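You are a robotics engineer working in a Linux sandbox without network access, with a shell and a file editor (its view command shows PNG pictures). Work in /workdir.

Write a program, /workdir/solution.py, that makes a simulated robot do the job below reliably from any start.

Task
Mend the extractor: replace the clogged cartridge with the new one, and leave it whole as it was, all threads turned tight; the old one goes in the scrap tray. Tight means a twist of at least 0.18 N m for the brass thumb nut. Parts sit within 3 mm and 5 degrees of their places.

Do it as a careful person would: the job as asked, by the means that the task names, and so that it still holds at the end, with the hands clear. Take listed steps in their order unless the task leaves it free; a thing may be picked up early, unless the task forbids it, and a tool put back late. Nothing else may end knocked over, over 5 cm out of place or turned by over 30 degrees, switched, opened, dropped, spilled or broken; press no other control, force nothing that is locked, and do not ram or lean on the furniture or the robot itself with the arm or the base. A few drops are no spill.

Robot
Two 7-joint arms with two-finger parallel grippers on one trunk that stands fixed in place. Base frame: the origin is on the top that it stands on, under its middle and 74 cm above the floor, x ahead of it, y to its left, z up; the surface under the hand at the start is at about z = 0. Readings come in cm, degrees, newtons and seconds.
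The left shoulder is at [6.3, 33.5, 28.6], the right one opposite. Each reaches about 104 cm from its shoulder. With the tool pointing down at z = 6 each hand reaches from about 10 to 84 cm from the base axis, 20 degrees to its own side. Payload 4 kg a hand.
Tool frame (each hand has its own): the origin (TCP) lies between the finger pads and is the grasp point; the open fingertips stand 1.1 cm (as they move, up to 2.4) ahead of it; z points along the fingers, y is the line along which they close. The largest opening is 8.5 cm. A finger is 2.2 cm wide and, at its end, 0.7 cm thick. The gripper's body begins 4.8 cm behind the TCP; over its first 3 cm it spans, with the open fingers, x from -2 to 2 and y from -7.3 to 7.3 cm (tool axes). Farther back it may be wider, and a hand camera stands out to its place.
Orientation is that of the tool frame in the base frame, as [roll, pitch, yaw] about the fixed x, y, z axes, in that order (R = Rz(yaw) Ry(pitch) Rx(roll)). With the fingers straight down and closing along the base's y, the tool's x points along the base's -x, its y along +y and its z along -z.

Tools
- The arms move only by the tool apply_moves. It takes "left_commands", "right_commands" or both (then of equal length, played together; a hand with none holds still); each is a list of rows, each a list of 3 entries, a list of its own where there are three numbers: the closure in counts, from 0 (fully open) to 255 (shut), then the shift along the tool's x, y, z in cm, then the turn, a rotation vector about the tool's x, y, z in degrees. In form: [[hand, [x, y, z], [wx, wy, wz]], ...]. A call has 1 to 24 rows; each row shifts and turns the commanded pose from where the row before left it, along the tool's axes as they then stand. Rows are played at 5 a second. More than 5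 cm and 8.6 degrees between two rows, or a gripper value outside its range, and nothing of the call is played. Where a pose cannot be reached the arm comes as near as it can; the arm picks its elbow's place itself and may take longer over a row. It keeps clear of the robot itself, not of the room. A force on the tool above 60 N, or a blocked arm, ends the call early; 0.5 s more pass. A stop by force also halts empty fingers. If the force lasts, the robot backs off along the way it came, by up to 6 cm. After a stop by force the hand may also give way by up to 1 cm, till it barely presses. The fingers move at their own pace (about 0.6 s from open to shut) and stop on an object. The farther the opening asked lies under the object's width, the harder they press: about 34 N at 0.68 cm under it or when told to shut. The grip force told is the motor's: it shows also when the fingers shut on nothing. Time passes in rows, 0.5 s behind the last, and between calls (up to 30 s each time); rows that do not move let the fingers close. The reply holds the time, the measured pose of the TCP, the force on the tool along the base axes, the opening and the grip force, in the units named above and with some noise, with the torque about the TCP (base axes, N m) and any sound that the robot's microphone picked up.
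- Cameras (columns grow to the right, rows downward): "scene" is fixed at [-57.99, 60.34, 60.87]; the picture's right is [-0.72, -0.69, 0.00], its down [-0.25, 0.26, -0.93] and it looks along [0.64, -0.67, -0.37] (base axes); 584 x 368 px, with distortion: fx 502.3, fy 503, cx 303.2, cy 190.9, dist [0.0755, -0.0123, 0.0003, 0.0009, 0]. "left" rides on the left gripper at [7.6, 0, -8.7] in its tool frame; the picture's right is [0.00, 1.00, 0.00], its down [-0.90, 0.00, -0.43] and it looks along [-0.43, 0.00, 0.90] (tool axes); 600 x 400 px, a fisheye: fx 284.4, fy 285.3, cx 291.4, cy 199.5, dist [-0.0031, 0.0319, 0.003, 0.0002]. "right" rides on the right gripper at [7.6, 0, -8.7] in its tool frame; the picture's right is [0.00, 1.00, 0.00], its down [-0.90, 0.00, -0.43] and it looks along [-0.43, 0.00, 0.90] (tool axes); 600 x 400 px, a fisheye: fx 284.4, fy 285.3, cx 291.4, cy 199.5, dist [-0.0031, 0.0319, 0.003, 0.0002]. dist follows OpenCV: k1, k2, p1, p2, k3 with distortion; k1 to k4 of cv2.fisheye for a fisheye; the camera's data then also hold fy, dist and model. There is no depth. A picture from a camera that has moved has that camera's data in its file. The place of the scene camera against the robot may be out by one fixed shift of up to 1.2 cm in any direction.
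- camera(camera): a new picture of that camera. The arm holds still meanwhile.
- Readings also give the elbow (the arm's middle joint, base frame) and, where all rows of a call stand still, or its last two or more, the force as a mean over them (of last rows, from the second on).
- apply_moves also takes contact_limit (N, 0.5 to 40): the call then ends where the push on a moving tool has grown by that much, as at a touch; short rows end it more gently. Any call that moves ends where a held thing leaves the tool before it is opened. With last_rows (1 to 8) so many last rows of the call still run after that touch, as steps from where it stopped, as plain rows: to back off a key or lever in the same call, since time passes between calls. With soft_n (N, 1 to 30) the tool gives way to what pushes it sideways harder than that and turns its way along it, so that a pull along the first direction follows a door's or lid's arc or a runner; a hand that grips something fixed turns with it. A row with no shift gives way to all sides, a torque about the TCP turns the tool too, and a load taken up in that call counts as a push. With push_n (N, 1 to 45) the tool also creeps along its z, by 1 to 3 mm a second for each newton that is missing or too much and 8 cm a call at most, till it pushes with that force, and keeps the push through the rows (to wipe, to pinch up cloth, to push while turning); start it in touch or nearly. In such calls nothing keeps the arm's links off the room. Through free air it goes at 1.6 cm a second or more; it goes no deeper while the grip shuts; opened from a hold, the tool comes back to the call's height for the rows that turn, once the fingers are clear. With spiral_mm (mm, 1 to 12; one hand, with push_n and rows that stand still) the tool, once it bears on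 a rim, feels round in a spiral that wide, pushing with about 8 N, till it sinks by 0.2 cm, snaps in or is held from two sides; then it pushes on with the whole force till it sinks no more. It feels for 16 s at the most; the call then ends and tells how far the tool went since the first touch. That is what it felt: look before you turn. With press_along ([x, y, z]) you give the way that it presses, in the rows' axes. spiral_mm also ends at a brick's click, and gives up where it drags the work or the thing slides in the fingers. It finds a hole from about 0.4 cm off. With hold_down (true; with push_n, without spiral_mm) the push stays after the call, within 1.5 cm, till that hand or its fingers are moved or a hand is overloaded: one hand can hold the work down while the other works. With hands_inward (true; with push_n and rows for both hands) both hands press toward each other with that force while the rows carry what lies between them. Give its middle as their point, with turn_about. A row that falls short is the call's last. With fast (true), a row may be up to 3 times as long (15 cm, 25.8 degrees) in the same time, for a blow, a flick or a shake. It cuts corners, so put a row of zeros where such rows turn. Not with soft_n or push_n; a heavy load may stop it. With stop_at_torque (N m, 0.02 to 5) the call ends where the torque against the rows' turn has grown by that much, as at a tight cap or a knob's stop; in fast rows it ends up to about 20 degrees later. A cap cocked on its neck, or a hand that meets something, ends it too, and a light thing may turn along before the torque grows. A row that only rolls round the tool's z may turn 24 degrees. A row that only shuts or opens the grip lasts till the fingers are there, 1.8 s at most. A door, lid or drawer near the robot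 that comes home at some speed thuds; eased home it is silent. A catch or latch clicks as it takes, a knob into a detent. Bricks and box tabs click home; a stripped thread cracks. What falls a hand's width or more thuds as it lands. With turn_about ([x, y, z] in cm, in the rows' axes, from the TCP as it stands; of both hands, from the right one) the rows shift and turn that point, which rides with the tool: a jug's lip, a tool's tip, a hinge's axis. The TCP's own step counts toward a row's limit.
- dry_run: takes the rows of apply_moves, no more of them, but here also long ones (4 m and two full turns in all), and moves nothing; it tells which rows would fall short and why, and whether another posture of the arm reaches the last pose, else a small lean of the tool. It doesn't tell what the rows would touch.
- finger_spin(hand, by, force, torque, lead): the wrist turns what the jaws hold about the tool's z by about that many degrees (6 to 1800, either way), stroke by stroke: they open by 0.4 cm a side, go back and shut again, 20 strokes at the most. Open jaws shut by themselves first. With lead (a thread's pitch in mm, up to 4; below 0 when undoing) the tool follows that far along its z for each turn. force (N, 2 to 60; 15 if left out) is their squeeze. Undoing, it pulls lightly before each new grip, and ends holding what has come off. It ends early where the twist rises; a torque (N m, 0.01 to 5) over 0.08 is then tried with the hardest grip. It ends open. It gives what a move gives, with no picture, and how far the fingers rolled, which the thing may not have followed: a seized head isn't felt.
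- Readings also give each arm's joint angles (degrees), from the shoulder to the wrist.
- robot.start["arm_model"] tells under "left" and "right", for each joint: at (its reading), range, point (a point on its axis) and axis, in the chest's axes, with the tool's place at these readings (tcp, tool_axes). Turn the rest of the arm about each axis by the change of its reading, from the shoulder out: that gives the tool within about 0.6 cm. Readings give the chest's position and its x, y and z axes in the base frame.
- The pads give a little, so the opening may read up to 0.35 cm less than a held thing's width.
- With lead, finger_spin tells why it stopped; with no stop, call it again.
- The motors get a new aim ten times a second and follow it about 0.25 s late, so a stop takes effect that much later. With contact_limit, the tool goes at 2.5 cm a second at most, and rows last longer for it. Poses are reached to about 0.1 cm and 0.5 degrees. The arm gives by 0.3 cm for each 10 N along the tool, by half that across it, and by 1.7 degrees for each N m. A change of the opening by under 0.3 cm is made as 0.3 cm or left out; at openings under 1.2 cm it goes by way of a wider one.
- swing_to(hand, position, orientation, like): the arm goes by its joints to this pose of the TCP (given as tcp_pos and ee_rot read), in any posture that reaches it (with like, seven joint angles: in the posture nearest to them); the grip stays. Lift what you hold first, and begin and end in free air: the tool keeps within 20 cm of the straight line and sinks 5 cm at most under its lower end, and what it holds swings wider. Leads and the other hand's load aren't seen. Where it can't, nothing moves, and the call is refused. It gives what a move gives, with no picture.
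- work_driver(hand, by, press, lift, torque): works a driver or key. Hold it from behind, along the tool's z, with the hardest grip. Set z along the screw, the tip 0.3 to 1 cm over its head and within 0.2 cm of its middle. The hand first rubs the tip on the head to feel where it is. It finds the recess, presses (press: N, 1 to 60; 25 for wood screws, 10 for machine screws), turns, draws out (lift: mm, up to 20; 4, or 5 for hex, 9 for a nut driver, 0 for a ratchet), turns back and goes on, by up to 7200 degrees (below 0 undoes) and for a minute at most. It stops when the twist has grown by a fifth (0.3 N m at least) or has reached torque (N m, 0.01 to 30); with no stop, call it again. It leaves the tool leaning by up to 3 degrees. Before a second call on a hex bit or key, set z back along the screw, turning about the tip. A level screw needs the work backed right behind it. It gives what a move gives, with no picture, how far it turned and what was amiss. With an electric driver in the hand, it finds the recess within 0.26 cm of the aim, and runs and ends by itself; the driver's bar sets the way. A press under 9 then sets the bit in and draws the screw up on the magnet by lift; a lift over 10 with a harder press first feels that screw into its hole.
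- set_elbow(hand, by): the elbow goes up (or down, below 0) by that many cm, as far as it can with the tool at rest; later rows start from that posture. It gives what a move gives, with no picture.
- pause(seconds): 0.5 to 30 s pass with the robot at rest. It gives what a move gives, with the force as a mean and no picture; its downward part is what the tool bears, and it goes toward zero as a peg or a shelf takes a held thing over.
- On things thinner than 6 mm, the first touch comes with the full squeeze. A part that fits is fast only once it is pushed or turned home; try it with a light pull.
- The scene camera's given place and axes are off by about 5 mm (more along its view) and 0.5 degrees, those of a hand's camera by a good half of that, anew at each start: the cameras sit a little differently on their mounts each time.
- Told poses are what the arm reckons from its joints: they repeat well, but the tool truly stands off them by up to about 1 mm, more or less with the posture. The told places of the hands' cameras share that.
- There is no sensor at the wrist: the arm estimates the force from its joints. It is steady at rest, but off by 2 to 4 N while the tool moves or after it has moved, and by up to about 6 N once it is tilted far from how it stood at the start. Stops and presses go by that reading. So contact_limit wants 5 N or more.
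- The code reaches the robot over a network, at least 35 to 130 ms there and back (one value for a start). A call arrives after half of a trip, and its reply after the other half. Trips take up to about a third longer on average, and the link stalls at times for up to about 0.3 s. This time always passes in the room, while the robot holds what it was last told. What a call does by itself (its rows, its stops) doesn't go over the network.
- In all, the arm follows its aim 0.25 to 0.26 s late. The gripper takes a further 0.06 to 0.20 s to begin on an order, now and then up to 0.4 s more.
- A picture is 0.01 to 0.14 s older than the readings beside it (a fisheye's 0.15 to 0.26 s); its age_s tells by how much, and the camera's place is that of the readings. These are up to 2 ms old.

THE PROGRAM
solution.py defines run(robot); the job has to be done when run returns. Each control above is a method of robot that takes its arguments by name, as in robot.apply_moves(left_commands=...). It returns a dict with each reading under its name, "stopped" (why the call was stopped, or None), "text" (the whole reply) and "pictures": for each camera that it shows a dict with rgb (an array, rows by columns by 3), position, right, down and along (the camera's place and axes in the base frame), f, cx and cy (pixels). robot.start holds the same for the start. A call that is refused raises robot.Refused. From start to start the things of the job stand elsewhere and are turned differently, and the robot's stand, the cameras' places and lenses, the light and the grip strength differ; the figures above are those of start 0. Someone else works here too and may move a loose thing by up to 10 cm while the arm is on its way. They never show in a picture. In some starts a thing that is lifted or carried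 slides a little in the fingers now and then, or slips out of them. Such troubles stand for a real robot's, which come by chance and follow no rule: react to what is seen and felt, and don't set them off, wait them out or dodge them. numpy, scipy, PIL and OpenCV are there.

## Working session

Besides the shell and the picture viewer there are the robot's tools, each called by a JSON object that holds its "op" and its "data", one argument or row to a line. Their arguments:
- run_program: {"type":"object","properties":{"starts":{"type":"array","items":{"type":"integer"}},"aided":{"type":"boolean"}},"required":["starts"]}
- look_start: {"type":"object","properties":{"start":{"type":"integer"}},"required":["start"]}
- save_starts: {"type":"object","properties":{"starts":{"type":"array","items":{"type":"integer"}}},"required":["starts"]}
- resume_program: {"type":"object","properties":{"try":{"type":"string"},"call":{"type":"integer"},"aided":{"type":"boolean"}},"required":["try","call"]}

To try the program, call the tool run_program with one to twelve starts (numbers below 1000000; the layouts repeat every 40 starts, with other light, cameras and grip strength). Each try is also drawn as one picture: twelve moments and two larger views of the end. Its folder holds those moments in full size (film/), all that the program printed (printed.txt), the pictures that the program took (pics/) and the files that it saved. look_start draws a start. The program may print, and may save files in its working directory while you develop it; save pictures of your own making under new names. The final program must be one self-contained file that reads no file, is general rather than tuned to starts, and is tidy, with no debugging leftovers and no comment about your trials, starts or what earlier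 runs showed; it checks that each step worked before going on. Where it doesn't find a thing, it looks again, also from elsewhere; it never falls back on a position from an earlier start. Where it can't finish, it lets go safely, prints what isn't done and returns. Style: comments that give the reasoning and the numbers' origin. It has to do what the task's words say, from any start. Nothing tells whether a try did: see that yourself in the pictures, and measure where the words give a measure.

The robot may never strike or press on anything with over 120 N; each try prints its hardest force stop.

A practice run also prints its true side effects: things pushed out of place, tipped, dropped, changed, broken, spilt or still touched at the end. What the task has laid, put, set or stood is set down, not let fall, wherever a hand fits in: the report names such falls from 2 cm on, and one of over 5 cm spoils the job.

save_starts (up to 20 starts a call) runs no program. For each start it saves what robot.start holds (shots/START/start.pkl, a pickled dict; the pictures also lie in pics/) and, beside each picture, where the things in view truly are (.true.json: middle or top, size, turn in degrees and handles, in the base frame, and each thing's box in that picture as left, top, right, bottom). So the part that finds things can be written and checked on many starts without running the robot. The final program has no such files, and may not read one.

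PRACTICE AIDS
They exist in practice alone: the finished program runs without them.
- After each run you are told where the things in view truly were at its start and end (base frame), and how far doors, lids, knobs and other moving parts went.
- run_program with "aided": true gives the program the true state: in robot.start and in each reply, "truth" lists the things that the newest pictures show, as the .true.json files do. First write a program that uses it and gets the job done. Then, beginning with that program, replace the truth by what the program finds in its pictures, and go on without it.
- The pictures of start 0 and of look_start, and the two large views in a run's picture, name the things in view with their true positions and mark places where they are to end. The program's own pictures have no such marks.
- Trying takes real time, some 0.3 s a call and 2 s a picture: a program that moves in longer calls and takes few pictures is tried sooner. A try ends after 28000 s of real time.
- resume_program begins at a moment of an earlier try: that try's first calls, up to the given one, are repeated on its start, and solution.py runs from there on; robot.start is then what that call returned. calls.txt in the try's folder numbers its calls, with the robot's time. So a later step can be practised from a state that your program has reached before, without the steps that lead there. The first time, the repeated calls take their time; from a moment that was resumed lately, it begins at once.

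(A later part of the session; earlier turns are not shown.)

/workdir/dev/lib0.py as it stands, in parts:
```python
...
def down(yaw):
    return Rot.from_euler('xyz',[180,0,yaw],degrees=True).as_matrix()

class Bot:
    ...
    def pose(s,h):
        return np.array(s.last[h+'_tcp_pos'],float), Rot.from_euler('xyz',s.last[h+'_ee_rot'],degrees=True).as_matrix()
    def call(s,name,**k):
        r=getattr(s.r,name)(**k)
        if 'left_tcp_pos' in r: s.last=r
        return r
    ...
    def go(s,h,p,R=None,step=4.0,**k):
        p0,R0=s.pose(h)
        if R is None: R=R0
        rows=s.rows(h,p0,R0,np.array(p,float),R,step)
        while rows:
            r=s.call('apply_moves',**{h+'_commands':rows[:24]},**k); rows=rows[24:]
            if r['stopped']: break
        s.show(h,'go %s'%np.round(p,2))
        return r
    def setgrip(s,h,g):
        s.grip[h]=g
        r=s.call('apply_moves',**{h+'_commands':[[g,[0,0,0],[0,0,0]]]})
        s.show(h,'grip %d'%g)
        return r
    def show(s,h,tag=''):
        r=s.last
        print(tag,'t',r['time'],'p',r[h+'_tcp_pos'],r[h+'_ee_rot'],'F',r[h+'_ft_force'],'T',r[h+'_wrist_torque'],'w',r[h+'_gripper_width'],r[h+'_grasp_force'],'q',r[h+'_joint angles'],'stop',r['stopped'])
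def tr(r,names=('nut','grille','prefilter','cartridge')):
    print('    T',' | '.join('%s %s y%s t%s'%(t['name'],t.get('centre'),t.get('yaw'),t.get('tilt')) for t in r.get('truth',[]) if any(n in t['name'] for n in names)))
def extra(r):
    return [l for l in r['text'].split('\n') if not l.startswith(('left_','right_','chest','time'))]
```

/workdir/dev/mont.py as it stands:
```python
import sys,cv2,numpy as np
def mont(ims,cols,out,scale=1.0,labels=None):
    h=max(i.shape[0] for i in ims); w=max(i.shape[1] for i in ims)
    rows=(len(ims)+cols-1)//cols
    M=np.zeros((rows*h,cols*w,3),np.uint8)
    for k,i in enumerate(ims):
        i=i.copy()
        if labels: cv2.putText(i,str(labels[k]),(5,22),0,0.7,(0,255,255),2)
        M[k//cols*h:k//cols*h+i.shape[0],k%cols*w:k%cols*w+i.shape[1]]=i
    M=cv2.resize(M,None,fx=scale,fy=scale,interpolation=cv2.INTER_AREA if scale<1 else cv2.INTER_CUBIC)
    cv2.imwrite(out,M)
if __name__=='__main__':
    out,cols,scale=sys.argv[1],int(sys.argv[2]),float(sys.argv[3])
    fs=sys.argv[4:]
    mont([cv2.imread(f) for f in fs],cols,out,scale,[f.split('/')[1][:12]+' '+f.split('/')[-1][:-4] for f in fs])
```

View /workdir/runs/006_start0/film.png

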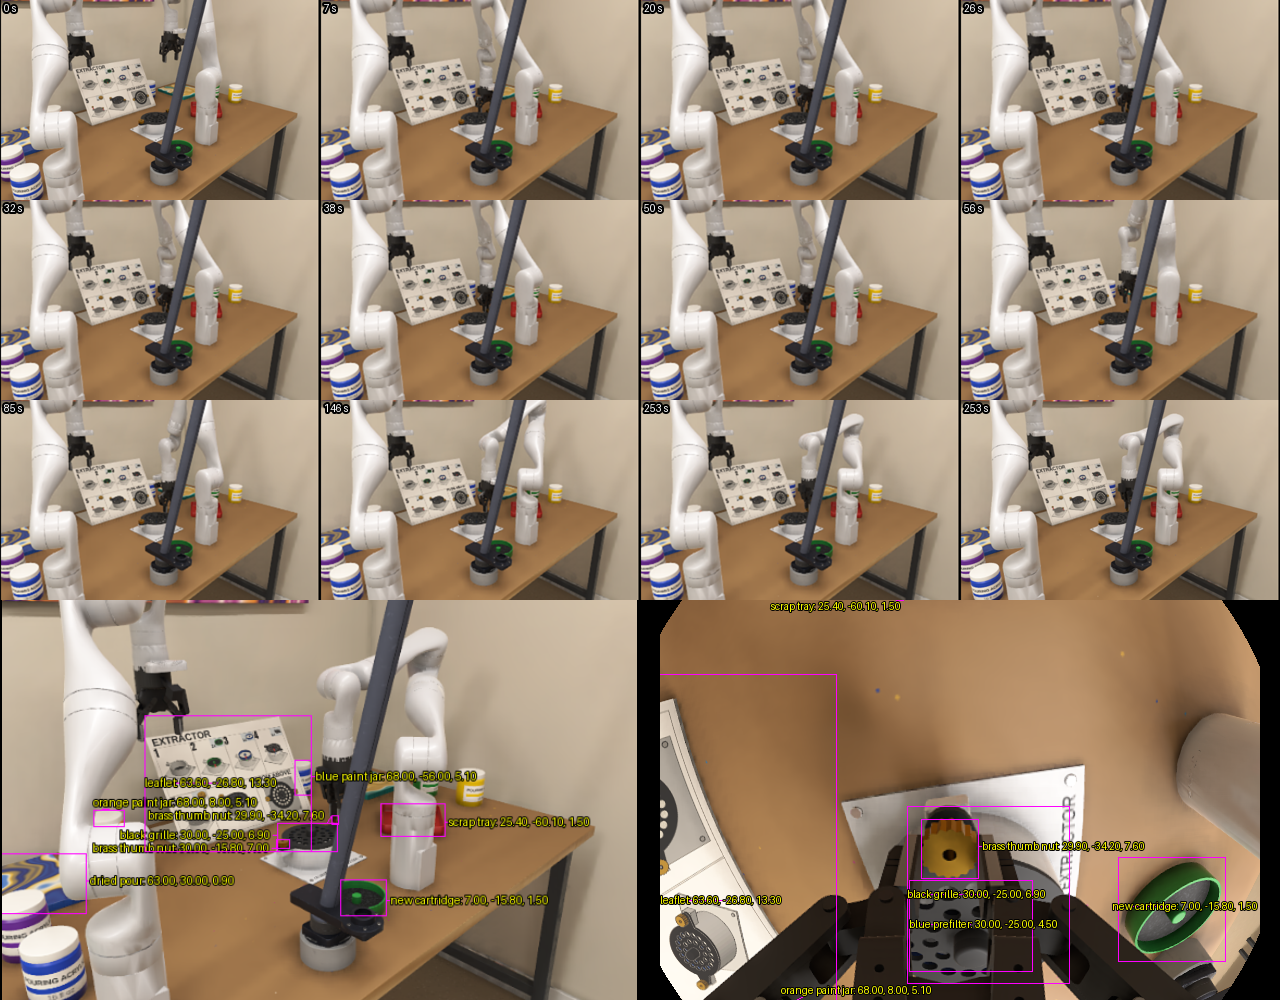

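```bash
cd /workdir; tail -3 runs/006_start0/calls.txt; cat > dev/e4.py <<'E'
def run(robot):
    b=Bot(robot)
    h='right'
    b.grip[h]=255
    p,R=b.pose(h)
    b.go(h,p+[0,0,0.5],R,step=0.25); tr(b.call('camera',camera=h))
    b.go(h,p+[0,0,3],R); tr(b.call('camera',camera=h))
    b.go(h,[42,-42,13],down(180)); tr(b.call('camera',camera=h))
    b.go(h,[42,-42,4.5],down(180))
    b.go(h,[42,-42,2.0],down(180),step=0.2,contact_limit=6); tr(b.call('camera',camera=h))
    b.setgrip(h,130)
    b.go(h,[42,-42,14],down(180)); tr(b.call('camera',camera=h))
    b.go(h,[30,-34.2,11],down(180)); tr(b.call('camera',camera=h))
    b.go(h,[30,-34.2,14],down(180))
    b.go(h,[30,-15.8,14],down(180))
    b.go(h,[30,-15.8,8.8],down(180))
    for i in range(3):
        r=b.call('finger_spin',hand=h,by=-1800,lead=-1.0,force=30); b.show(h); print(extra(r))
        tr(b.call('camera',camera=h))
        if r[h+'_grasp_force']>3: break
E
cat dev/lib0.py dev/e4.py > solution.py
```

```text
52 215.8 s camera
53 252.7 s finger_spin
54 252.9 s camera
```

{"op": "resume_program", "data": {
  "try": "runs/006_start0",
  "call": 54,
  "aided": true
}}

```text
start 0: the program ran to its end; ended at 485 s after 23 calls; force stops 0; side effects: none; picture: runs/007_start0/film.png
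truly, at the start (base frame, cm): new cartridge middle [7.0, -15.8, 1.5], turned 147.0 degrees; blue prefilter middle [30.0, -25.0, 4.5], turned -90.0 degrees; black grille middle [30.0, -25.0, 6.9], turned -90.0 degrees; brass thumb nut middle [30.0, -15.8, 7.0], turned -90.0 degrees; brass thumb nut middle [30.0, -34.2, 7.0], turned -90.0 degrees; scrap tray top [25.4, -60.1, 0.4], turned -51.0 degrees; red paint jar middle [50.0, 11.0, 5.1], turned -74.0 degrees; orange paint jar middle [68.0, 8.0, 5.1], turned -110.0 degrees; leaflet middle [63.6, -26.8, 13.3], turned -94.0 degrees; scrap tray middle [25.4, -60.1, 1.5], turned -51.0 degrees; blue paint jar middle [68.0, -56.0, 5.1], turned -106.0 degrees; dried pour middle [63.0, 30.0, 0.9], turned -95.0 degrees
truly, at the end (base frame, cm): new cartridge middle [7.0, -15.8, 1.5], turned 147.0 degrees; blue prefilter middle [30.0, -25.0, 4.5], turned -90.0 degrees; black grille middle [30.0, -25.0, 6.9], turned -90.0 degrees; brass thumb nut middle [30.0, -15.8, 7.6], turned -3.0 degrees; brass thumb nut middle [39.5, -40.0, 0.8], turned -72.0 degrees; red paint jar middle [50.0, 11.0, 5.1], turned -74.0 degrees; orange paint jar middle [68.0, 8.0, 5.1], turned -110.0 degrees; leaflet middle [63.6, -26.8, 13.3], turned -94.0 degrees; dried pour middle [63.0, 30.0, 0.9], turned -95.0 degrees
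8, 1.5] y147.0 t0 | blue prefilter [30.0, -25.0, 4.5] y-90.0 t0 | black grille [30.0, -25.0, 6.9] y-90.0 t0 | brass thumb nut [30.0, -15.8, 7.0] y-90.0 t0 | brass thumb nut [39.5, -40.0, 0.8] y-72.0 t0
go [ 30.  -34.2  11. ] t 267.2 p [29.94, -34.22, 11.03] [-179.9, -0.1, -179.6] F [-0.1, -1.2, 0.3] T [0.18, -0.11, 0.0] w 4.11 0.2 q [-58.0, 56.4, -96.1, 137.6, 61.9, 69.7, 104.1] stop None
    T new cartridge [7.0, -15.8, 1.5] y147.0 t0 | blue prefilter [30.0, -25.0, 4.5] y-90.0 t0 | black grille [30.0, -25.0, 6.9] y-90.0 t0 | brass thumb nut [30.0, -15.8, 7.0] y-90.0 t0 | brass thumb nut [39.5, -40.0, 0.8] y-72.0 t0
go [ 30.  -34.2  14. ] t 268.4 p [29.99, -34.12, 14.0] [-180.0, -0.2, 179.8] F [0.5, 0.4, 0.1] T [-0.35, -0.17, -0.13] w 4.11 0.0 q [-60.7, 53.9, -101.4, 134.6, 55.9, 72.6, 107.6] stop None
go [ 30.  -15.8  14. ] t 270.2 p [30.03, -15.86, 14.08] [-179.9, -0.2, 179.8] F [1.0, -0.1, -0.3] T [0.07, 0.01, -0.03] w 4.11 0.1 q [-19.6, 45.8, -87.0, 125.9, 52.6, 64.0, 83.8] stop None
go [ 30.  -15.8   8.8] t 271.4 p [30.03, -15.79, 8.76] [179.8, 0.0, -179.7] F [0.4, 0.8, 0.2] T [-0.19, -0.02, 0.02] w 4.11 0.0 q [-14.4, 50.3, -78.3, 130.2, 62.8, 57.7, 76.7] stop None
 t 344.1 p [29.96, -15.86, 8.96] [179.5, 0.4, -90.4] F [0.7, 1.4, -1.8] T [-0.2, 0.03, 0.04] w 3.93 0.0 q [-15.6, 53.8, -82.3, 130.0, 64.0, 61.9, 164.2] stop None
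['fingers rolled: -810.0', 'strokes: 6']
    T new cartridge [7.0, -15.8, 1.5] y147.0 t0 | blue prefilter [30.0, -25.0, 4.5] y-90.0 t0 | black grille [30.0, -25.0, 6.9] y-90.0 t0 | brass thumb nut [30.0, -15.8, 7.2] y-1.0 t0 | brass thumb nut [39.5, -40.0, 0.8] y-72.0 t0
 t 414.8 p [29.97, -15.81, 9.21] [179.5, -0.4, -90.7] F [0.2, 1.2, -1.1] T [-0.16, 0.04, -0.04] w 3.93 0.2 q [-14.5, 50.2, -79.0, 129.5, 61.3, 59.0, 166.6] stop None
['fingers rolled: -720.0', 'strokes: 5']
    T new cartridge [7.0, -15.8, 1.5] y147.0 t0 | blue prefilter [30.0, -25.0, 4.5] y-90.0 t0 | black grille [30.0, -25.0, 6.9] y-90.0 t0 | brass thumb nut [30.0, -15.8, 7.4] y-3.0 t0 | brass thumb nut [39.5, -40.0, 0.8] y-72.0 t0
 t 484.9 p [29.93, -15.89, 9.39] [-179.9, -0.6, -90.9] F [1.2, 0.7, -0.9] T [-0.38, 0.05, 0.12] w 3.93 0.0 q [-14.0, 47.9, -77.5, 129.8, 60.3, 57.0, 167.3] stop None
['fingers rolled: -720.0', 'strokes: 5']
    T new cartridge [7.0, -15.8, 1.5] y147.0 t0 | blue prefilter [30.0, -25.0, 4.5] y-90.0 t0 | black grille [30.0, -25.0, 6.9] y-90.0 t0 | brass thumb nut [30.0, -15.8, 7.6] y-3.0 t0 | brass thumb nut [39.5, -40.0, 0.8] y-72.0 t0
```

```bash
cd /workdir; d=$(ls -d runs/* | tail -1); cut -c1-260 $d/printed.txt | head -16; python3 dev/mont.py dev/m1.png 3 1 $d/pics/*_right.png
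```

```text
go [ 29.89 -34.12  10.65] t 253.9 p [29.87, -34.17, 10.67] [-179.3, -0.5, -99.6] F [0.0, 1.5, -2.0] T [-0.26, -0.06, -0.17] w 2.64 34.6 q [-54.3, 66.3, -103.6, 138.7, 65.0, 81.3, 175.1] stop None
    T new cartridge [7.0, -15.8, 1.5] y147.0 t0 | blue prefilter [30.0, -25.0, 4.5] y-90.0 t0 | black grille [30.0, -25.0, 6.9] y-90.0 t0 | brass thumb nut [30.0, -15.8, 7.0] y-90.0 t0 | brass thumb nut [29.9, -34.2, 8.5] y-13.0 t1
go [ 29.89 -34.12  13.15] t 254.9 p [29.87, -34.11, 13.14] [-179.3, -0.5, -99.6] F [0.1, 0.3, -2.9] T [-0.07, -0.12, -0.1] w 2.64 33.8 q [-54.3, 67.0, -110.1, 136.4, 60.7, 86.9, 175.1] stop None
    T new cartridge [7.0, -15.8, 1.5] y147.0 t0 | blue prefilter [30.0, -25.0, 4.5] y-90.0 t0 | black grille [30.0, -25.0, 6.9] y-90.0 t0 | brass thumb nut [30.0, -15.8, 7.0] y-90.0 t0 | brass thumb nut [30.0, -34.1, 11.0] y-13.0 t1
go [ 42 -42  13] t 257.8 p [41.75, -41.8, 13.06] [179.8, -0.1, -177.8] F [-0.4, 0.6, -0.1] T [-0.19, 0.07, 0.1] w 0.0 23.6 q [-61.8, 64.0, -93.4, 114.4, 64.6, 82.3, 130.5] stop stopped in row 11 (right hand): the held thing left the tool; the commanded pose is
    T new cartridge [7.0, -15.8, 1.5] y147.0 t0 | blue prefilter [30.0, -25.0, 4.5] y-90.0 t0 | black grille [30.0, -25.0, 6.9] y-90.0 t0 | brass thumb nut [30.0, -15.8, 7.0] y-90.0 t0 | brass thumb nut [40.1, -40.7, 0.8] y-110.0 t0
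go [ 42.  -42.    4.5] t 259.2 p [41.98, -42.01, 4.47] [-179.9, -0.2, 179.9] F [-0.5, -0.5, -0.4] T [-0.04, -0.16, 0.1] w 0.0 23.4 q [-59.2, 71.5, -83.6, 118.6, 76.4, 76.0, 123.3] stop None
go [ 42. -42.   2.] t 262.6 p [41.96, -42.01, 2.39] [179.8, 0.2, -180.0] F [-1.5, 0.7, 1.6] T [0.02, -0.19, 0.04] w 0.0 23.4 q [-59.0, 73.4, -81.1, 119.6, 79.6, 74.0, 122.2] stop stopped in row 13 (right hand): the force on the tool changed by as much as was a
    T new cartridge [7.0, -15.8, 1.5] y147.0 t0 | blue prefilter [30.0, -25.0, 4.5] y-90.0 t0 | black grille [30.0, -25.0, 6.9] y-90.0 t0 | brass thumb nut [30.0, -15.8, 7.0] y-90.0 t0 | brass thumb nut [40.0, -40.6, 0.8] y-110.0 t0
grip 130 t 264.1 p [41.96, -42.03, 2.4] [179.7, 0.3, -180.0] F [0.8, 0.8, -1.3] T [-0.12, -0.03, 0.12] w 4.11 0.2 q [-59.1, 73.4, -81.1, 119.6, 79.5, 74.0, 122.2] stop None
go [ 42 -42  14] t 265.4 p [42.03, -42.01, 14.0] [-179.8, 0.2, 179.9] F [0.4, 0.8, -0.3] T [-0.24, 0.05, -0.11] w 4.11 0.1 q [-61.9, 62.3, -93.4, 113.4, 63.4, 82.2, 129.4] stop None
    T new cartridge [7.0, -15.8, 1.5] y147.0 t0 | blue prefilter [30.0, -25.0, 4.5] y-90.0 t0 | black grille [30.0, -25.0, 6.9] y-90.0 t0 | brass thumb nut [30.0, -15.8, 7.0] y-90.0 t0 | brass thumb nut [39.5, -40.0, 0.8] y-72.0 t0
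go [ 30.  -34.2  11. ] t 267.2 p [29.94, -34.22, 11.03] [-179.9, -0.1, -179.6] F [-0.1, -1.2, 0.3] T [0.18, -0.11, 0.0] w 4.11 0.2 q [-58.0, 56.4, -96.1, 137.6, 61.9, 69.7, 104.1] stop None
    T new cartridge [7.0, -15.8, 1.5] y147.0 t0 | blue prefilter [30.0, -25.0, 4.5] y-90.0 t0 | black grille [30.0, -25.0, 6.9] y-90.0 t0 | brass thumb nut [30.0, -15.8, 7.0] y-90.0 t0 | brass thumb nut [39.5, -40.0, 0.8] y-72.0 t0
go [ 30.  -34.2  14. ] t 268.4 p [29.99, -34.12, 14.0] [-180.0, -0.2, 179.8] F [0.5, 0.4, 0.1] T [-0.35, -0.17, -0.13] w 4.11 0.0 q [-60.7, 53.9, -101.4, 134.6, 55.9, 72.6, 107.6] stop None
go [ 30.  -15.8  14. ] t 270.2 p [30.03, -15.86, 14.08] [-179.9, -0.2, 179.8] F [1.0, -0.1, -0.3] T [0.07, 0.01, -0.03] w 4.11 0.1 q [-19.6, 45.8, -87.0, 125.9, 52.6, 64.0, 83.8] stop None
```

View /workdir/dev/m1.png

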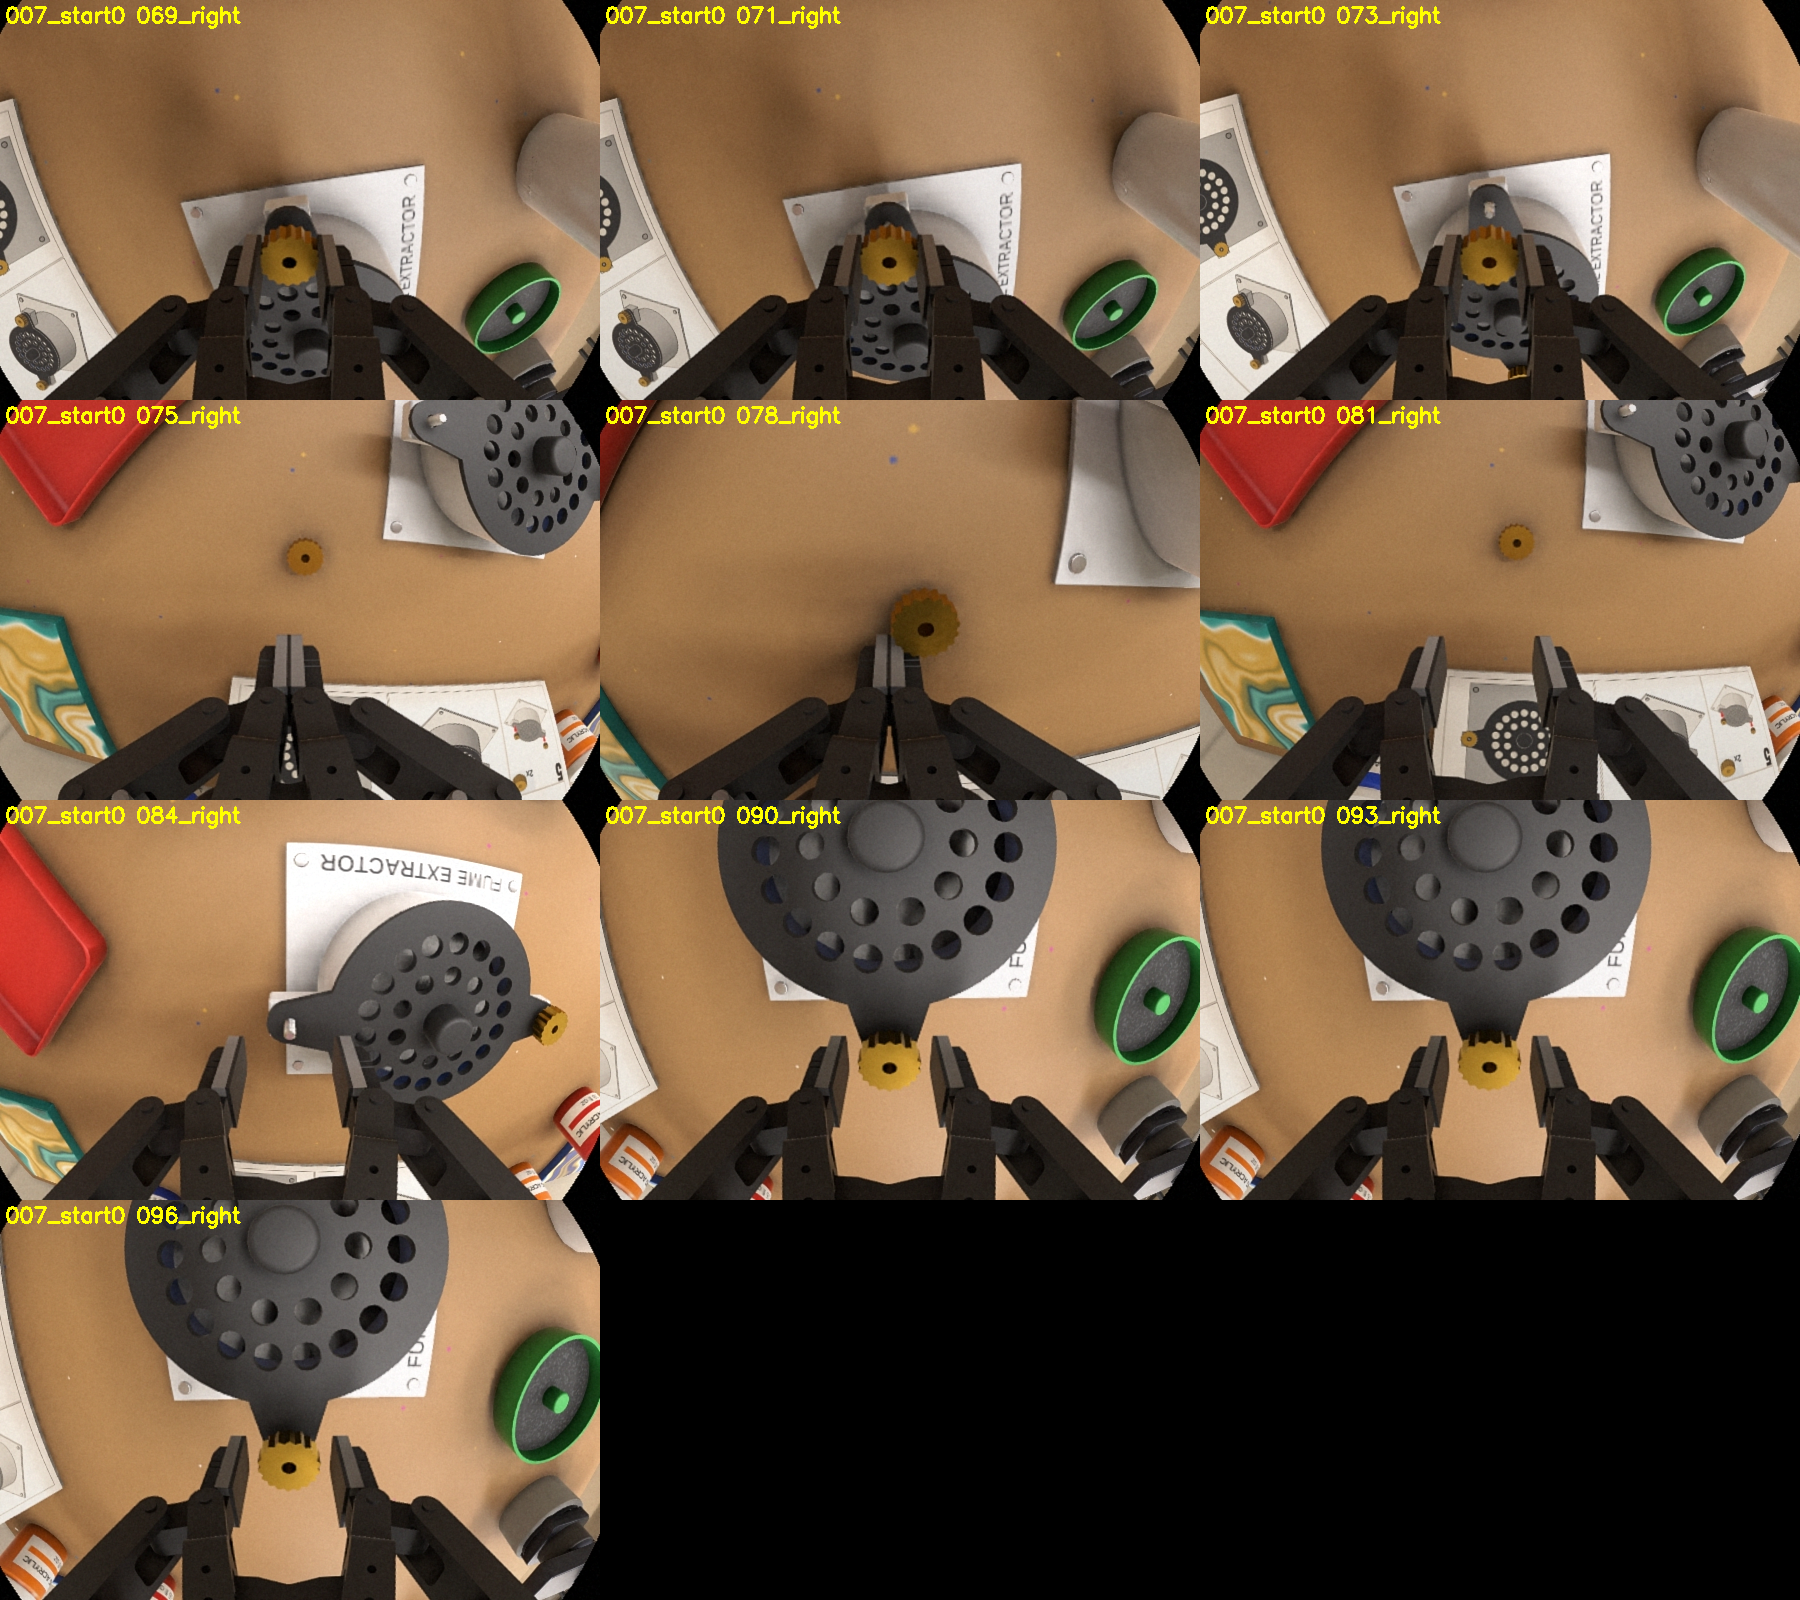

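```bash
cd /workdir; tail -1 runs/007_start0/calls.txt; python3 - <<'E'
s=open('dev/lib0.py').read()
s=s.replace("""print(tag,'t',r['time'],'p',r[h+'_tcp_pos'],r[h+'_ee_rot'],'F',r[h+'_ft_force'],'T',r[h+'_wrist_torque'],'w',r[h+'_gripper_width'],r[h+'_grasp_force'],'q',r[h+'_joint angles'],'stop',r['stopped'])""",
"""print(tag,'t',r['time'],r[h+'_tcp_pos'],r[h+'_ee_rot'],'F',r[h+'_ft_force'],'w',r[h+'_gripper_width'],r[h+'_grasp_force'],(r['stopped'] or '')[:90])""")
s=s.replace("""        s.show(h,'go %s'%np.round(p,2))""","""        if r['stopped'] or k: s.show(h,'go')""")
s=s.replace("""'%s %s y%s t%s'%(t['name'],""","""'%s %s y%s t%s'%(t['name'][:9],""")
s+='''
def T(r,name): return [t for t in r['truth'] if name in t['name'] and 'centre' in t]
'''
open('dev/lib0.py','w').write(s)
E
cat > dev/e5.py <<'E'
def run(robot):
    b=Bot(robot)
    h='right'; D=down(180)
    r=b.call('finger_spin',hand=h,by=-720,lead=-1.0,force=30); b.show(h); print(extra(r))
    b.grip[h]=255
    p,R=b.pose(h)
    b.go(h,p+[0,0,2],R); tr(b.call('camera',camera=h),['nut'])
    b.go(h,[44,-15,11.5],D)
    b.go(h,[44,-15,4.5],D)
    b.go(h,[44,-15,2.0],D,step=0.2,contact_limit=6)
    b.setgrip(h,130)
    b.go(h,[44,-15,14],D)
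    b.go(h,[30,-25,14],D); tr(b.call('camera',camera=h))
    b.go(h,[30,-25,8.8],D); b.setgrip(h,255); b.call('camera',camera=h)
    b.go(h,[30,-25,10.3],D,step=0.3); b.show(h); b.call('camera',camera=h)
    b.go(h,[30,-25,12],D)
    b.go(h,[32,0,12],D)
    b.go(h,[32,0,4.5],D)
    b.go(h,[32,0,2.0],D,step=0.2,contact_limit=6)
    b.setgrip(h,130)
    b.go(h,[32,0,14],D); tr(b.call('camera',camera=h))
    b.go(h,[30,-25,14],D); tr(b.call('camera',camera=h))
    b.go(h,[30,-25,9],D); b.call('camera',camera=h)
    b.go(h,[38,-25,11],D); b.call('camera',camera=h)
    b.go(h,[30,-25,9],D)
    b.go(h,[30,-25,4],D,step=0.2,contact_limit=6); tr(b.call('camera',camera=h))
E
cat dev/lib0.py dev/e5.py > solution.py
```

```text
77 485.0 s camera
```

{"op": "resume_program", "data": {
  "try": "runs/007_start0",
  "call": 77,
  "aided": true
}}

```text
start 0: the program ran to its end; ended at 327 s after 31 calls; force stops 0; side effects: grille is still touched; picture: runs/008_start0/film.png
truly, at the start (base frame, cm): new cartridge middle [7.0, -15.8, 1.5], turned 147.0 degrees; blue prefilter middle [30.0, -25.0, 4.5], turned -90.0 degrees; black grille middle [30.0, -25.0, 6.9], turned -90.0 degrees; brass thumb nut middle [30.0, -15.8, 7.0], turned -90.0 degrees; brass thumb nut middle [30.0, -34.2, 7.0], turned -90.0 degrees; scrap tray top [25.4, -60.1, 0.4], turned -51.0 degrees; red paint jar middle [50.0, 11.0, 5.1], turned -74.0 degrees; orange paint jar middle [68.0, 8.0, 5.1], turned -110.0 degrees; leaflet middle [63.6, -26.8, 13.3], turned -94.0 degrees; scrap tray middle [25.4, -60.1, 1.5], turned -51.0 degrees; blue paint jar middle [68.0, -56.0, 5.1], turned -106.0 degrees; dried pour middle [63.0, 30.0, 0.9], turned -95.0 degrees
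truly, at the end (base frame, cm): new cartridge middle [7.0, -15.8, 1.5], turned 147.0 degrees; blue prefilter middle [30.0, -25.0, 4.5], turned -90.0 degrees; black grille middle [30.0, -25.0, 6.9], turned -90.0 degrees; brass thumb nut middle [30.0, -15.8, 7.0], turned -90.0 degrees; brass thumb nut middle [42.3, -42.2, 0.8], turned -95.0 degrees; red paint jar middle [50.0, 11.0, 5.1], turned -74.0 degrees; orange paint jar middle [68.0, 8.0, 5.1], turned -110.0 degrees; leaflet middle [63.6, -26.8, 13.3], turned -94.0 degrees; scrap tray middle [25.4, -60.1, 1.5], turned -51.0 degrees; dried pour middle [63.0, 30.0, 0.9], turned -95.0 degrees
 t 291.7 [32.4, -15.56, 8.88] [-179.8, 0.4, -170.2] F [-0.1, 0.7, -0.3] w 0.0 27.6 the jaws are shut, and hold nothing
['fingers rolled: 0.0', 'strokes: 0', 'stopped: the jaws are shut, and hold nothing']
    T brass thu [30.0, -15.8, 7.0] y-86.0 t0 | brass thu [42.3, -42.2, 0.8] y-95.0 t0
go t 298.5 [44.1, -15.03, 2.38] [-179.7, 0.2, 180.0] F [0.6, 0.7, -0.7] w 0.0 26.8 stopped in row 13 (right hand): the force on the tool changed by as much as was asked; the
grip 130 t 299.8 [44.09, -15.0, 2.4] [-179.7, 0.3, 180.0] F [0.2, 0.2, 0.1] w 4.23 0.1 
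    T new cartr [7.0, -15.8, 1.5] y147.0 t0 | blue pref [30.0, -25.0, 4.5] y-90.0 t0 | black gri [30.0, -25.0, 6.9] y-90.0 t0 | brass thu [30.0, -15.8, 7.0] y-86.0 t0 | brass thu [42.3, -42.2, 0.8] y-95.0 t0
grip 255 t 305.8 [30.01, -25.01, 8.74] [-179.7, -0.3, -179.6] F [0.7, -2.3, 1.5] w 2.55 33.8 
 t 307.8 [29.98, -24.98, 9.29] [179.9, -0.2, 180.0] F [0.7, 3.1, -33.1] w 2.55 33.9 
go t 309.1 [30.09, -24.86, 13.17] [180.0, 0.5, 179.9] F [0.5, 1.0, -0.2] w 0.0 24.8 stopped in row 1 (right hand): the held thing left the tool; the commanded pose is now the
go t 315.6 [31.97, 0.06, 2.37] [179.9, 0.0, -179.9] F [-0.1, 0.8, 1.0] w 0.0 24.8 stopped in row 13 (right hand): the force on the tool changed by as much as was asked; the
grip 130 t 316.9 [31.98, 0.07, 2.38] [179.9, 0.0, -179.9] F [1.6, 1.4, -1.4] w 4.23 0.0 
    T new cartr [7.0, -15.8, 1.5] y147.0 t0 | blue pref [30.0, -25.0, 4.5] y-90.0 t0 | black gri [30.0, -25.0, 6.9] y-90.0 t0 | brass thu [30.0, -15.8, 7.0] y-90.0 t0 | brass thu [42.3, -42.2, 0.8] y-95.0 t0
    T new cartr [7.0, -15.8, 1.5] y147.0 t0 | blue pref [30.0, -25.0, 4.5] y-90.0 t0 | black gri [30.0, -25.0, 6.9] y-90.0 t0 | brass thu [30.0, -15.8, 7.0] y-90.0 t0 | brass thu [42.3, -42.2, 0.8] y-95.0 t0
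go t 326.5 [30.01, -24.96, 8.42] [-179.9, 0.1, -179.8] F [-0.6, -0.9, -1.1] w 4.23 0.0 stopped in row 6 (right hand): the force on the tool changed by as much as was asked; the 
    T new cartr [7.0, -15.8, 1.5] y147.0 t0 | blue pref [30.0, -25.0, 4.5] y-90.0 t0 | black gri [30.0, -25.0, 6.9] y-90.0 t0 | brass thu [30.0, -15.8, 7.0] y-90.0 t0 | brass thu [42.3, -42.2, 0.8] y-95.0 t0
```

```bash
cd /workdir; d=$(ls -d runs/* | tail -1); python3 dev/mont.py dev/m1.png 3 1 $(ls $d/pics/*_right.png | tail -9)
```

```text
(no output)
```

View /workdir/dev/m1.png

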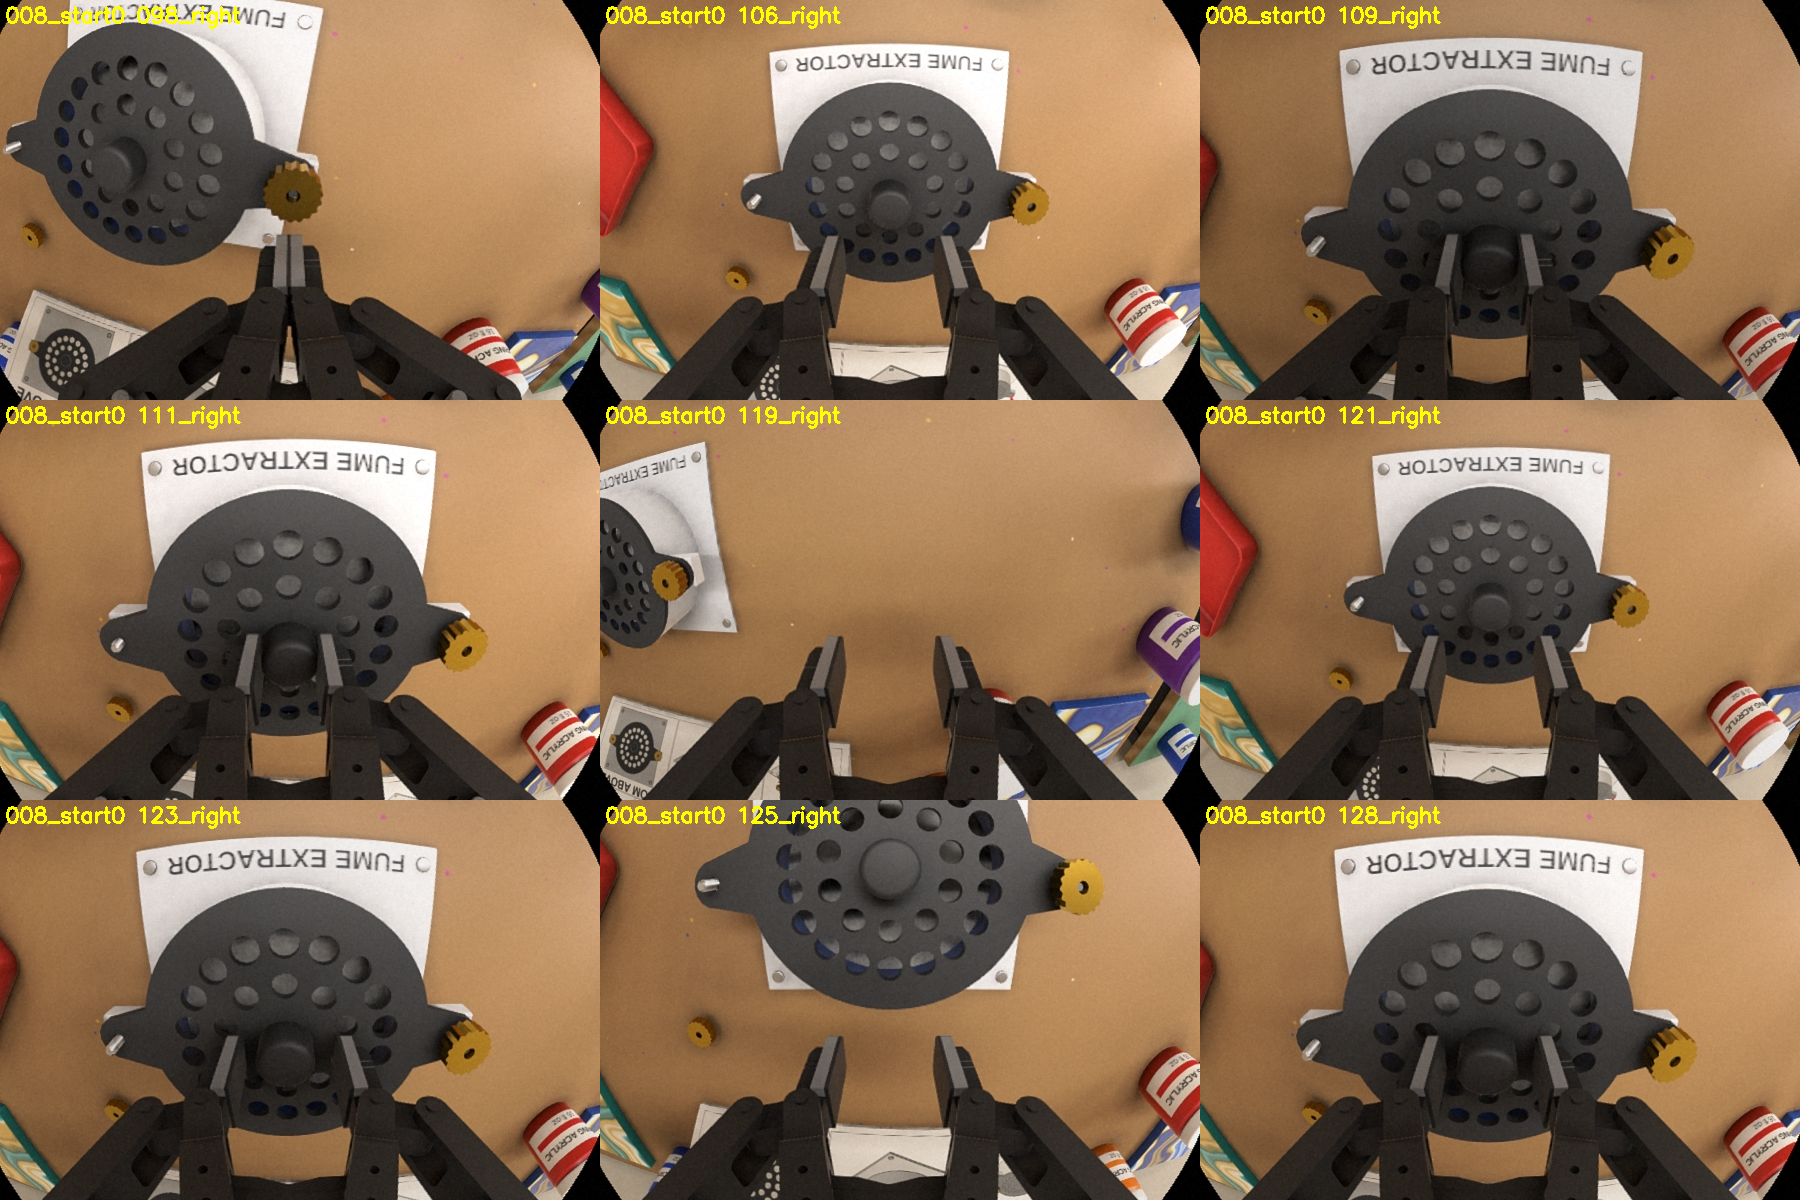

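```bash
cd /workdir; cat > dev/e5.py <<'E'
def run(robot):
    b=Bot(robot)
    h='right'; D=down(180)
    b.show(h)
    b.grip[h]=255
    p,R=b.pose(h)
    b.go(h,p+[0,0,4],R); b.setgrip(h,130)
    b.go(h,[30,-15.8,12],D); b.go(h,[30,-15.8,8.75],D)
    for i in range(6):
        r=b.call('finger_spin',hand=h,by=-1800,lead=-1.0,force=30); b.show(h); print(extra(r))
        if r['stopped']: break
    b.grip[h]=255
    p,R=b.pose(h)
    b.go(h,p+[0,0,2],R); tr(b.call('camera',camera=h),['nut'])
    b.go(h,[44,-15,11.5],D)
    b.go(h,[44,-15,4.5],D)
    b.go(h,[44,-15,2.0],D,step=0.2,contact_limit=6)
    b.setgrip(h,130)
    b.go(h,[44,-15,14],D)
    b.go(h,[30,-25,14],D); tr(b.call('camera',camera=h))
    b.go(h,[30,-25,8.8],D); b.setgrip(h,255); b.call('camera',camera=h)
    b.go(h,[30,-25,10.3],D,step=0.3); b.show(h); b.call('camera',camera=h)
    b.go(h,[30,-25,12],D)
    b.go(h,[32,0,12],D)
    b.go(h,[32,0,4.5],D)
    b.go(h,[32,0,2.0],D,step=0.2,contact_limit=6)
    b.setgrip(h,130)
    b.go(h,[32,0,14],D); tr(b.call('camera',camera=h))
    b.go(h,[30,-25,14],D); tr(b.call('camera',camera=h))
    b.go(h,[38,-25,11],D); b.call('camera',camera=h)
    b.go(h,[30,-25,9],D)
    b.go(h,[30,-25,4],D,step=0.2,contact_limit=6); tr(b.call('camera',camera=h))
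    p,R=b.pose(h)
    b.go(h,p+[0,0,0.2],D); b.setgrip(h,255);b.call('camera',camera=h)
    b.go(h,[30,-25,12],D,step=0.5); b.show(h); tr(b.call('camera',camera=h))
    b.go(h,[40,0,12],D); b.go(h,[40,16,12],D); b.go(h,[30,20,12],D); b.go(h,[30,20,4.5],D)
    b.go(h,[30,20,2.0],D,step=0.2,contact_limit=6)
    b.setgrip(h,130)
    b.go(h,[30,20,14],D); tr(b.call('camera',camera=h))
    b.go(h,[30,-25,14],D); tr(b.call('camera',camera=h))
    b.go(h,[38,-25,11],D); b.call('camera',camera=h)
    b.go(h,[30,-25,7],D)
    b.go(h,[30,-25,2],D,step=0.2,contact_limit=6); tr(b.call('camera',camera=h))
    p,R=b.pose(h)
    b.go(h,p+[0,0,0.2],D); b.setgrip(h,255);b.call('camera',camera=h)
    b.go(h,[30,-25,12],D,step=0.5); b.show(h); tr(b.call('camera',camera=h))
    b.go(h,[36,-45,12],D); b.go(h,[25.4,-60.1,12],D); b.go(h,[25.4,-60.1,5],D)
    b.go(h,[25.4,-60.1,2.0],D,step=0.2,contact_limit=6)
    b.setgrip(h,130)
    b.go(h,[25.4,-60.1,14],D); tr(b.call('camera',camera=h))
    b.go(h,[36,-45,14],D);
    b.go(h,[30,-25,14],D); tr(b.call('camera',camera=h))
    b.go(h,[38,-25,11],D); b.call('camera',camera=h)
E
cat dev/lib0.py dev/e5.py > solution.py
```

```text
(no output)
```

{"op": "resume_program", "data": {
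  "try": "runs/007_start0",
  "call": 77,
  "aided": true
}}

```text
start 0: the program ran to its end; ended at 594 s after 72 calls; force stops 0; side effects: none; picture: runs/009_start0/film.png
truly, at the start (base frame, cm): new cartridge middle [7.0, -15.8, 1.5], turned 147.0 degrees; blue prefilter middle [30.0, -25.0, 4.5], turned -90.0 degrees; black grille middle [30.0, -25.0, 6.9], turned -90.0 degrees; brass thumb nut middle [30.0, -15.8, 7.0], turned -90.0 degrees; brass thumb nut middle [30.0, -34.2, 7.0], turned -90.0 degrees; scrap tray top [25.4, -60.1, 0.4], turned -51.0 degrees; red paint jar middle [50.0, 11.0, 5.1], turned -74.0 degrees; orange paint jar middle [68.0, 8.0, 5.1], turned -110.0 degrees; leaflet middle [63.6, -26.8, 13.3], turned -94.0 degrees; scrap tray middle [25.4, -60.1, 1.5], turned -51.0 degrees; blue paint jar middle [68.0, -56.0, 5.1], turned -106.0 degrees; dried pour middle [63.0, 30.0, 0.9], turned -95.0 degrees
truly, at the end (base frame, cm): new cartridge middle [7.0, -15.8, 1.5], turned 147.0 degrees; blue prefilter middle [30.0, 20.0, 1.1], turned -90.0 degrees; black grille middle [32.1, 0.0, 1.2], turned -90.0 degrees; brass thumb nut middle [44.0, -15.1, 0.8], turned -80.0 degrees; brass thumb nut middle [42.3, -42.2, 0.8], turned -95.0 degrees; clogged cartridge middle [25.3, -60.1, 1.9], turned -90.0 degrees; leaflet middle [63.6, -26.8, 13.3], turned -94.0 degrees; red paint jar middle [50.0, 11.0, 5.1], turned -74.0 degrees; orange paint jar middle [68.0, 8.0, 5.1], turned -110.0 degrees; scrap tray middle [25.4, -60.1, 1.5], turned -51.0 degrees; blue paint jar middle [68.0, -56.0, 5.1], turned -106.0 degrees; dried pour middle [63.0, 30.0, 0.9], turned -95.0 degrees
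.2] y-90.0 t0 | brass thu [44.0, -15.1, 0.8] y-80.0 t0 | brass thu [42.3, -42.2, 0.8] y-95.0 t0 | clogged c [30.0, -25.0, 1.9] y-90.0 t0
go t 555.0 [29.98, 20.02, 2.88] [-179.9, 0.1, 180.0] F [0.2, 0.2, -0.8] w 2.01 33.5 stopped in row 12 (right hand): the force on the tool changed by as much as was asked; the
grip 130 t 556.4 [29.98, 20.02, 2.87] [-179.9, 0.1, 180.0] F [0.4, 0.4, -1.2] w 4.17 0.0 
    T new cartr [7.0, -15.8, 1.5] y147.0 t0 | blue pref [30.0, 20.0, 1.1] y-90.0 t0 | black gri [32.1, 0.0, 1.2] y-90.0 t0 | brass thu [44.0, -15.1, 0.8] y-80.0 t0 | brass thu [42.3, -42.2, 0.8] y-95.0 t0 | clogged c [30.0, -25.0, 1.9] y-90.0 t0
    T new cartr [7.0, -15.8, 1.5] y147.0 t0 | blue pref [30.0, 20.0, 1.1] y-90.0 t0 | black gri [32.1, 0.0, 1.2] y-90.0 t0 | brass thu [44.0, -15.1, 0.8] y-80.0 t0 | brass thu [42.3, -42.2, 0.8] y-95.0 t0 | clogged c [30.0, -25.0, 1.9] y-90.0 t0
go t 571.0 [30.07, -24.95, 3.82] [-180.0, 0.0, 179.9] F [-0.5, 0.8, -0.2] w 4.17 0.0 stopped in row 18 (right hand): the force on the tool changed by as much as was asked; the
    T new cartr [7.0, -15.8, 1.5] y147.0 t0 | blue pref [30.0, 20.0, 1.1] y-90.0 t0 | black gri [32.1, 0.0, 1.2] y-90.0 t0 | brass thu [44.0, -15.1, 0.8] y-80.0 t0 | brass thu [42.3, -42.2, 0.8] y-95.0 t0 | clogged c [30.0, -25.0, 1.9] y-90.0 t0
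grip 255 t 573.6 [30.07, -24.96, 4.01] [-179.9, 0.0, -179.6] F [-0.4, 0.7, -1.1] w 2.01 33.5 
 t 577.7 [30.03, -24.96, 12.04] [180.0, 0.1, 180.0] F [-1.2, 1.0, -4.1] w 2.01 34.0 
    T new cartr [7.0, -15.8, 1.5] y147.0 t0 | blue pref [30.0, 20.0, 1.1] y-90.0 t0 | black gri [32.1, 0.0, 1.2] y-90.0 t0 | brass thu [44.0, -15.1, 0.8] y-80.0 t0 | brass thu [42.3, -42.2, 0.8] y-95.0 t0 | clogged c [30.0, -24.9, 9.9] y-90.0 t0
go t 585.3 [25.43, -60.09, 4.01] [180.0, -0.1, -179.9] F [0.6, 2.0, 0.3] w 2.01 34.1 stopped in row 7 (right hand): the force on the tool changed by as much as was asked; the 
grip 130 t 586.7 [25.43, -60.09, 4.01] [180.0, -0.1, -179.9] F [0.4, 1.6, 0.1] w 4.17 0.0 
    T new cartr [7.0, -15.8, 1.5] y147.0 t0 | blue pref [30.0, 20.0, 1.1] y-90.0 t0 | black gri [32.1, 0.0, 1.2] y-90.0 t0 | brass thu [44.0, -15.1, 0.8] y-80.0 t0 | brass thu [42.3, -42.2, 0.8] y-95.0 t0 | clogged c [25.3, -60.1, 1.9] y-90.0 t0
    T new cartr [7.0, -15.8, 1.5] y147.0 t0 | blue pref [30.0, 20.0, 1.1] y-90.0 t0 | black gri [32.1, 0.0, 1.2] y-90.0 t0 | brass thu [44.0, -15.1, 0.8] y-80.0 t0 | brass thu [42.3, -42.2, 0.8] y-95.0 t0 | clogged c [25.3, -60.1, 1.9] y-90.0 t0
```

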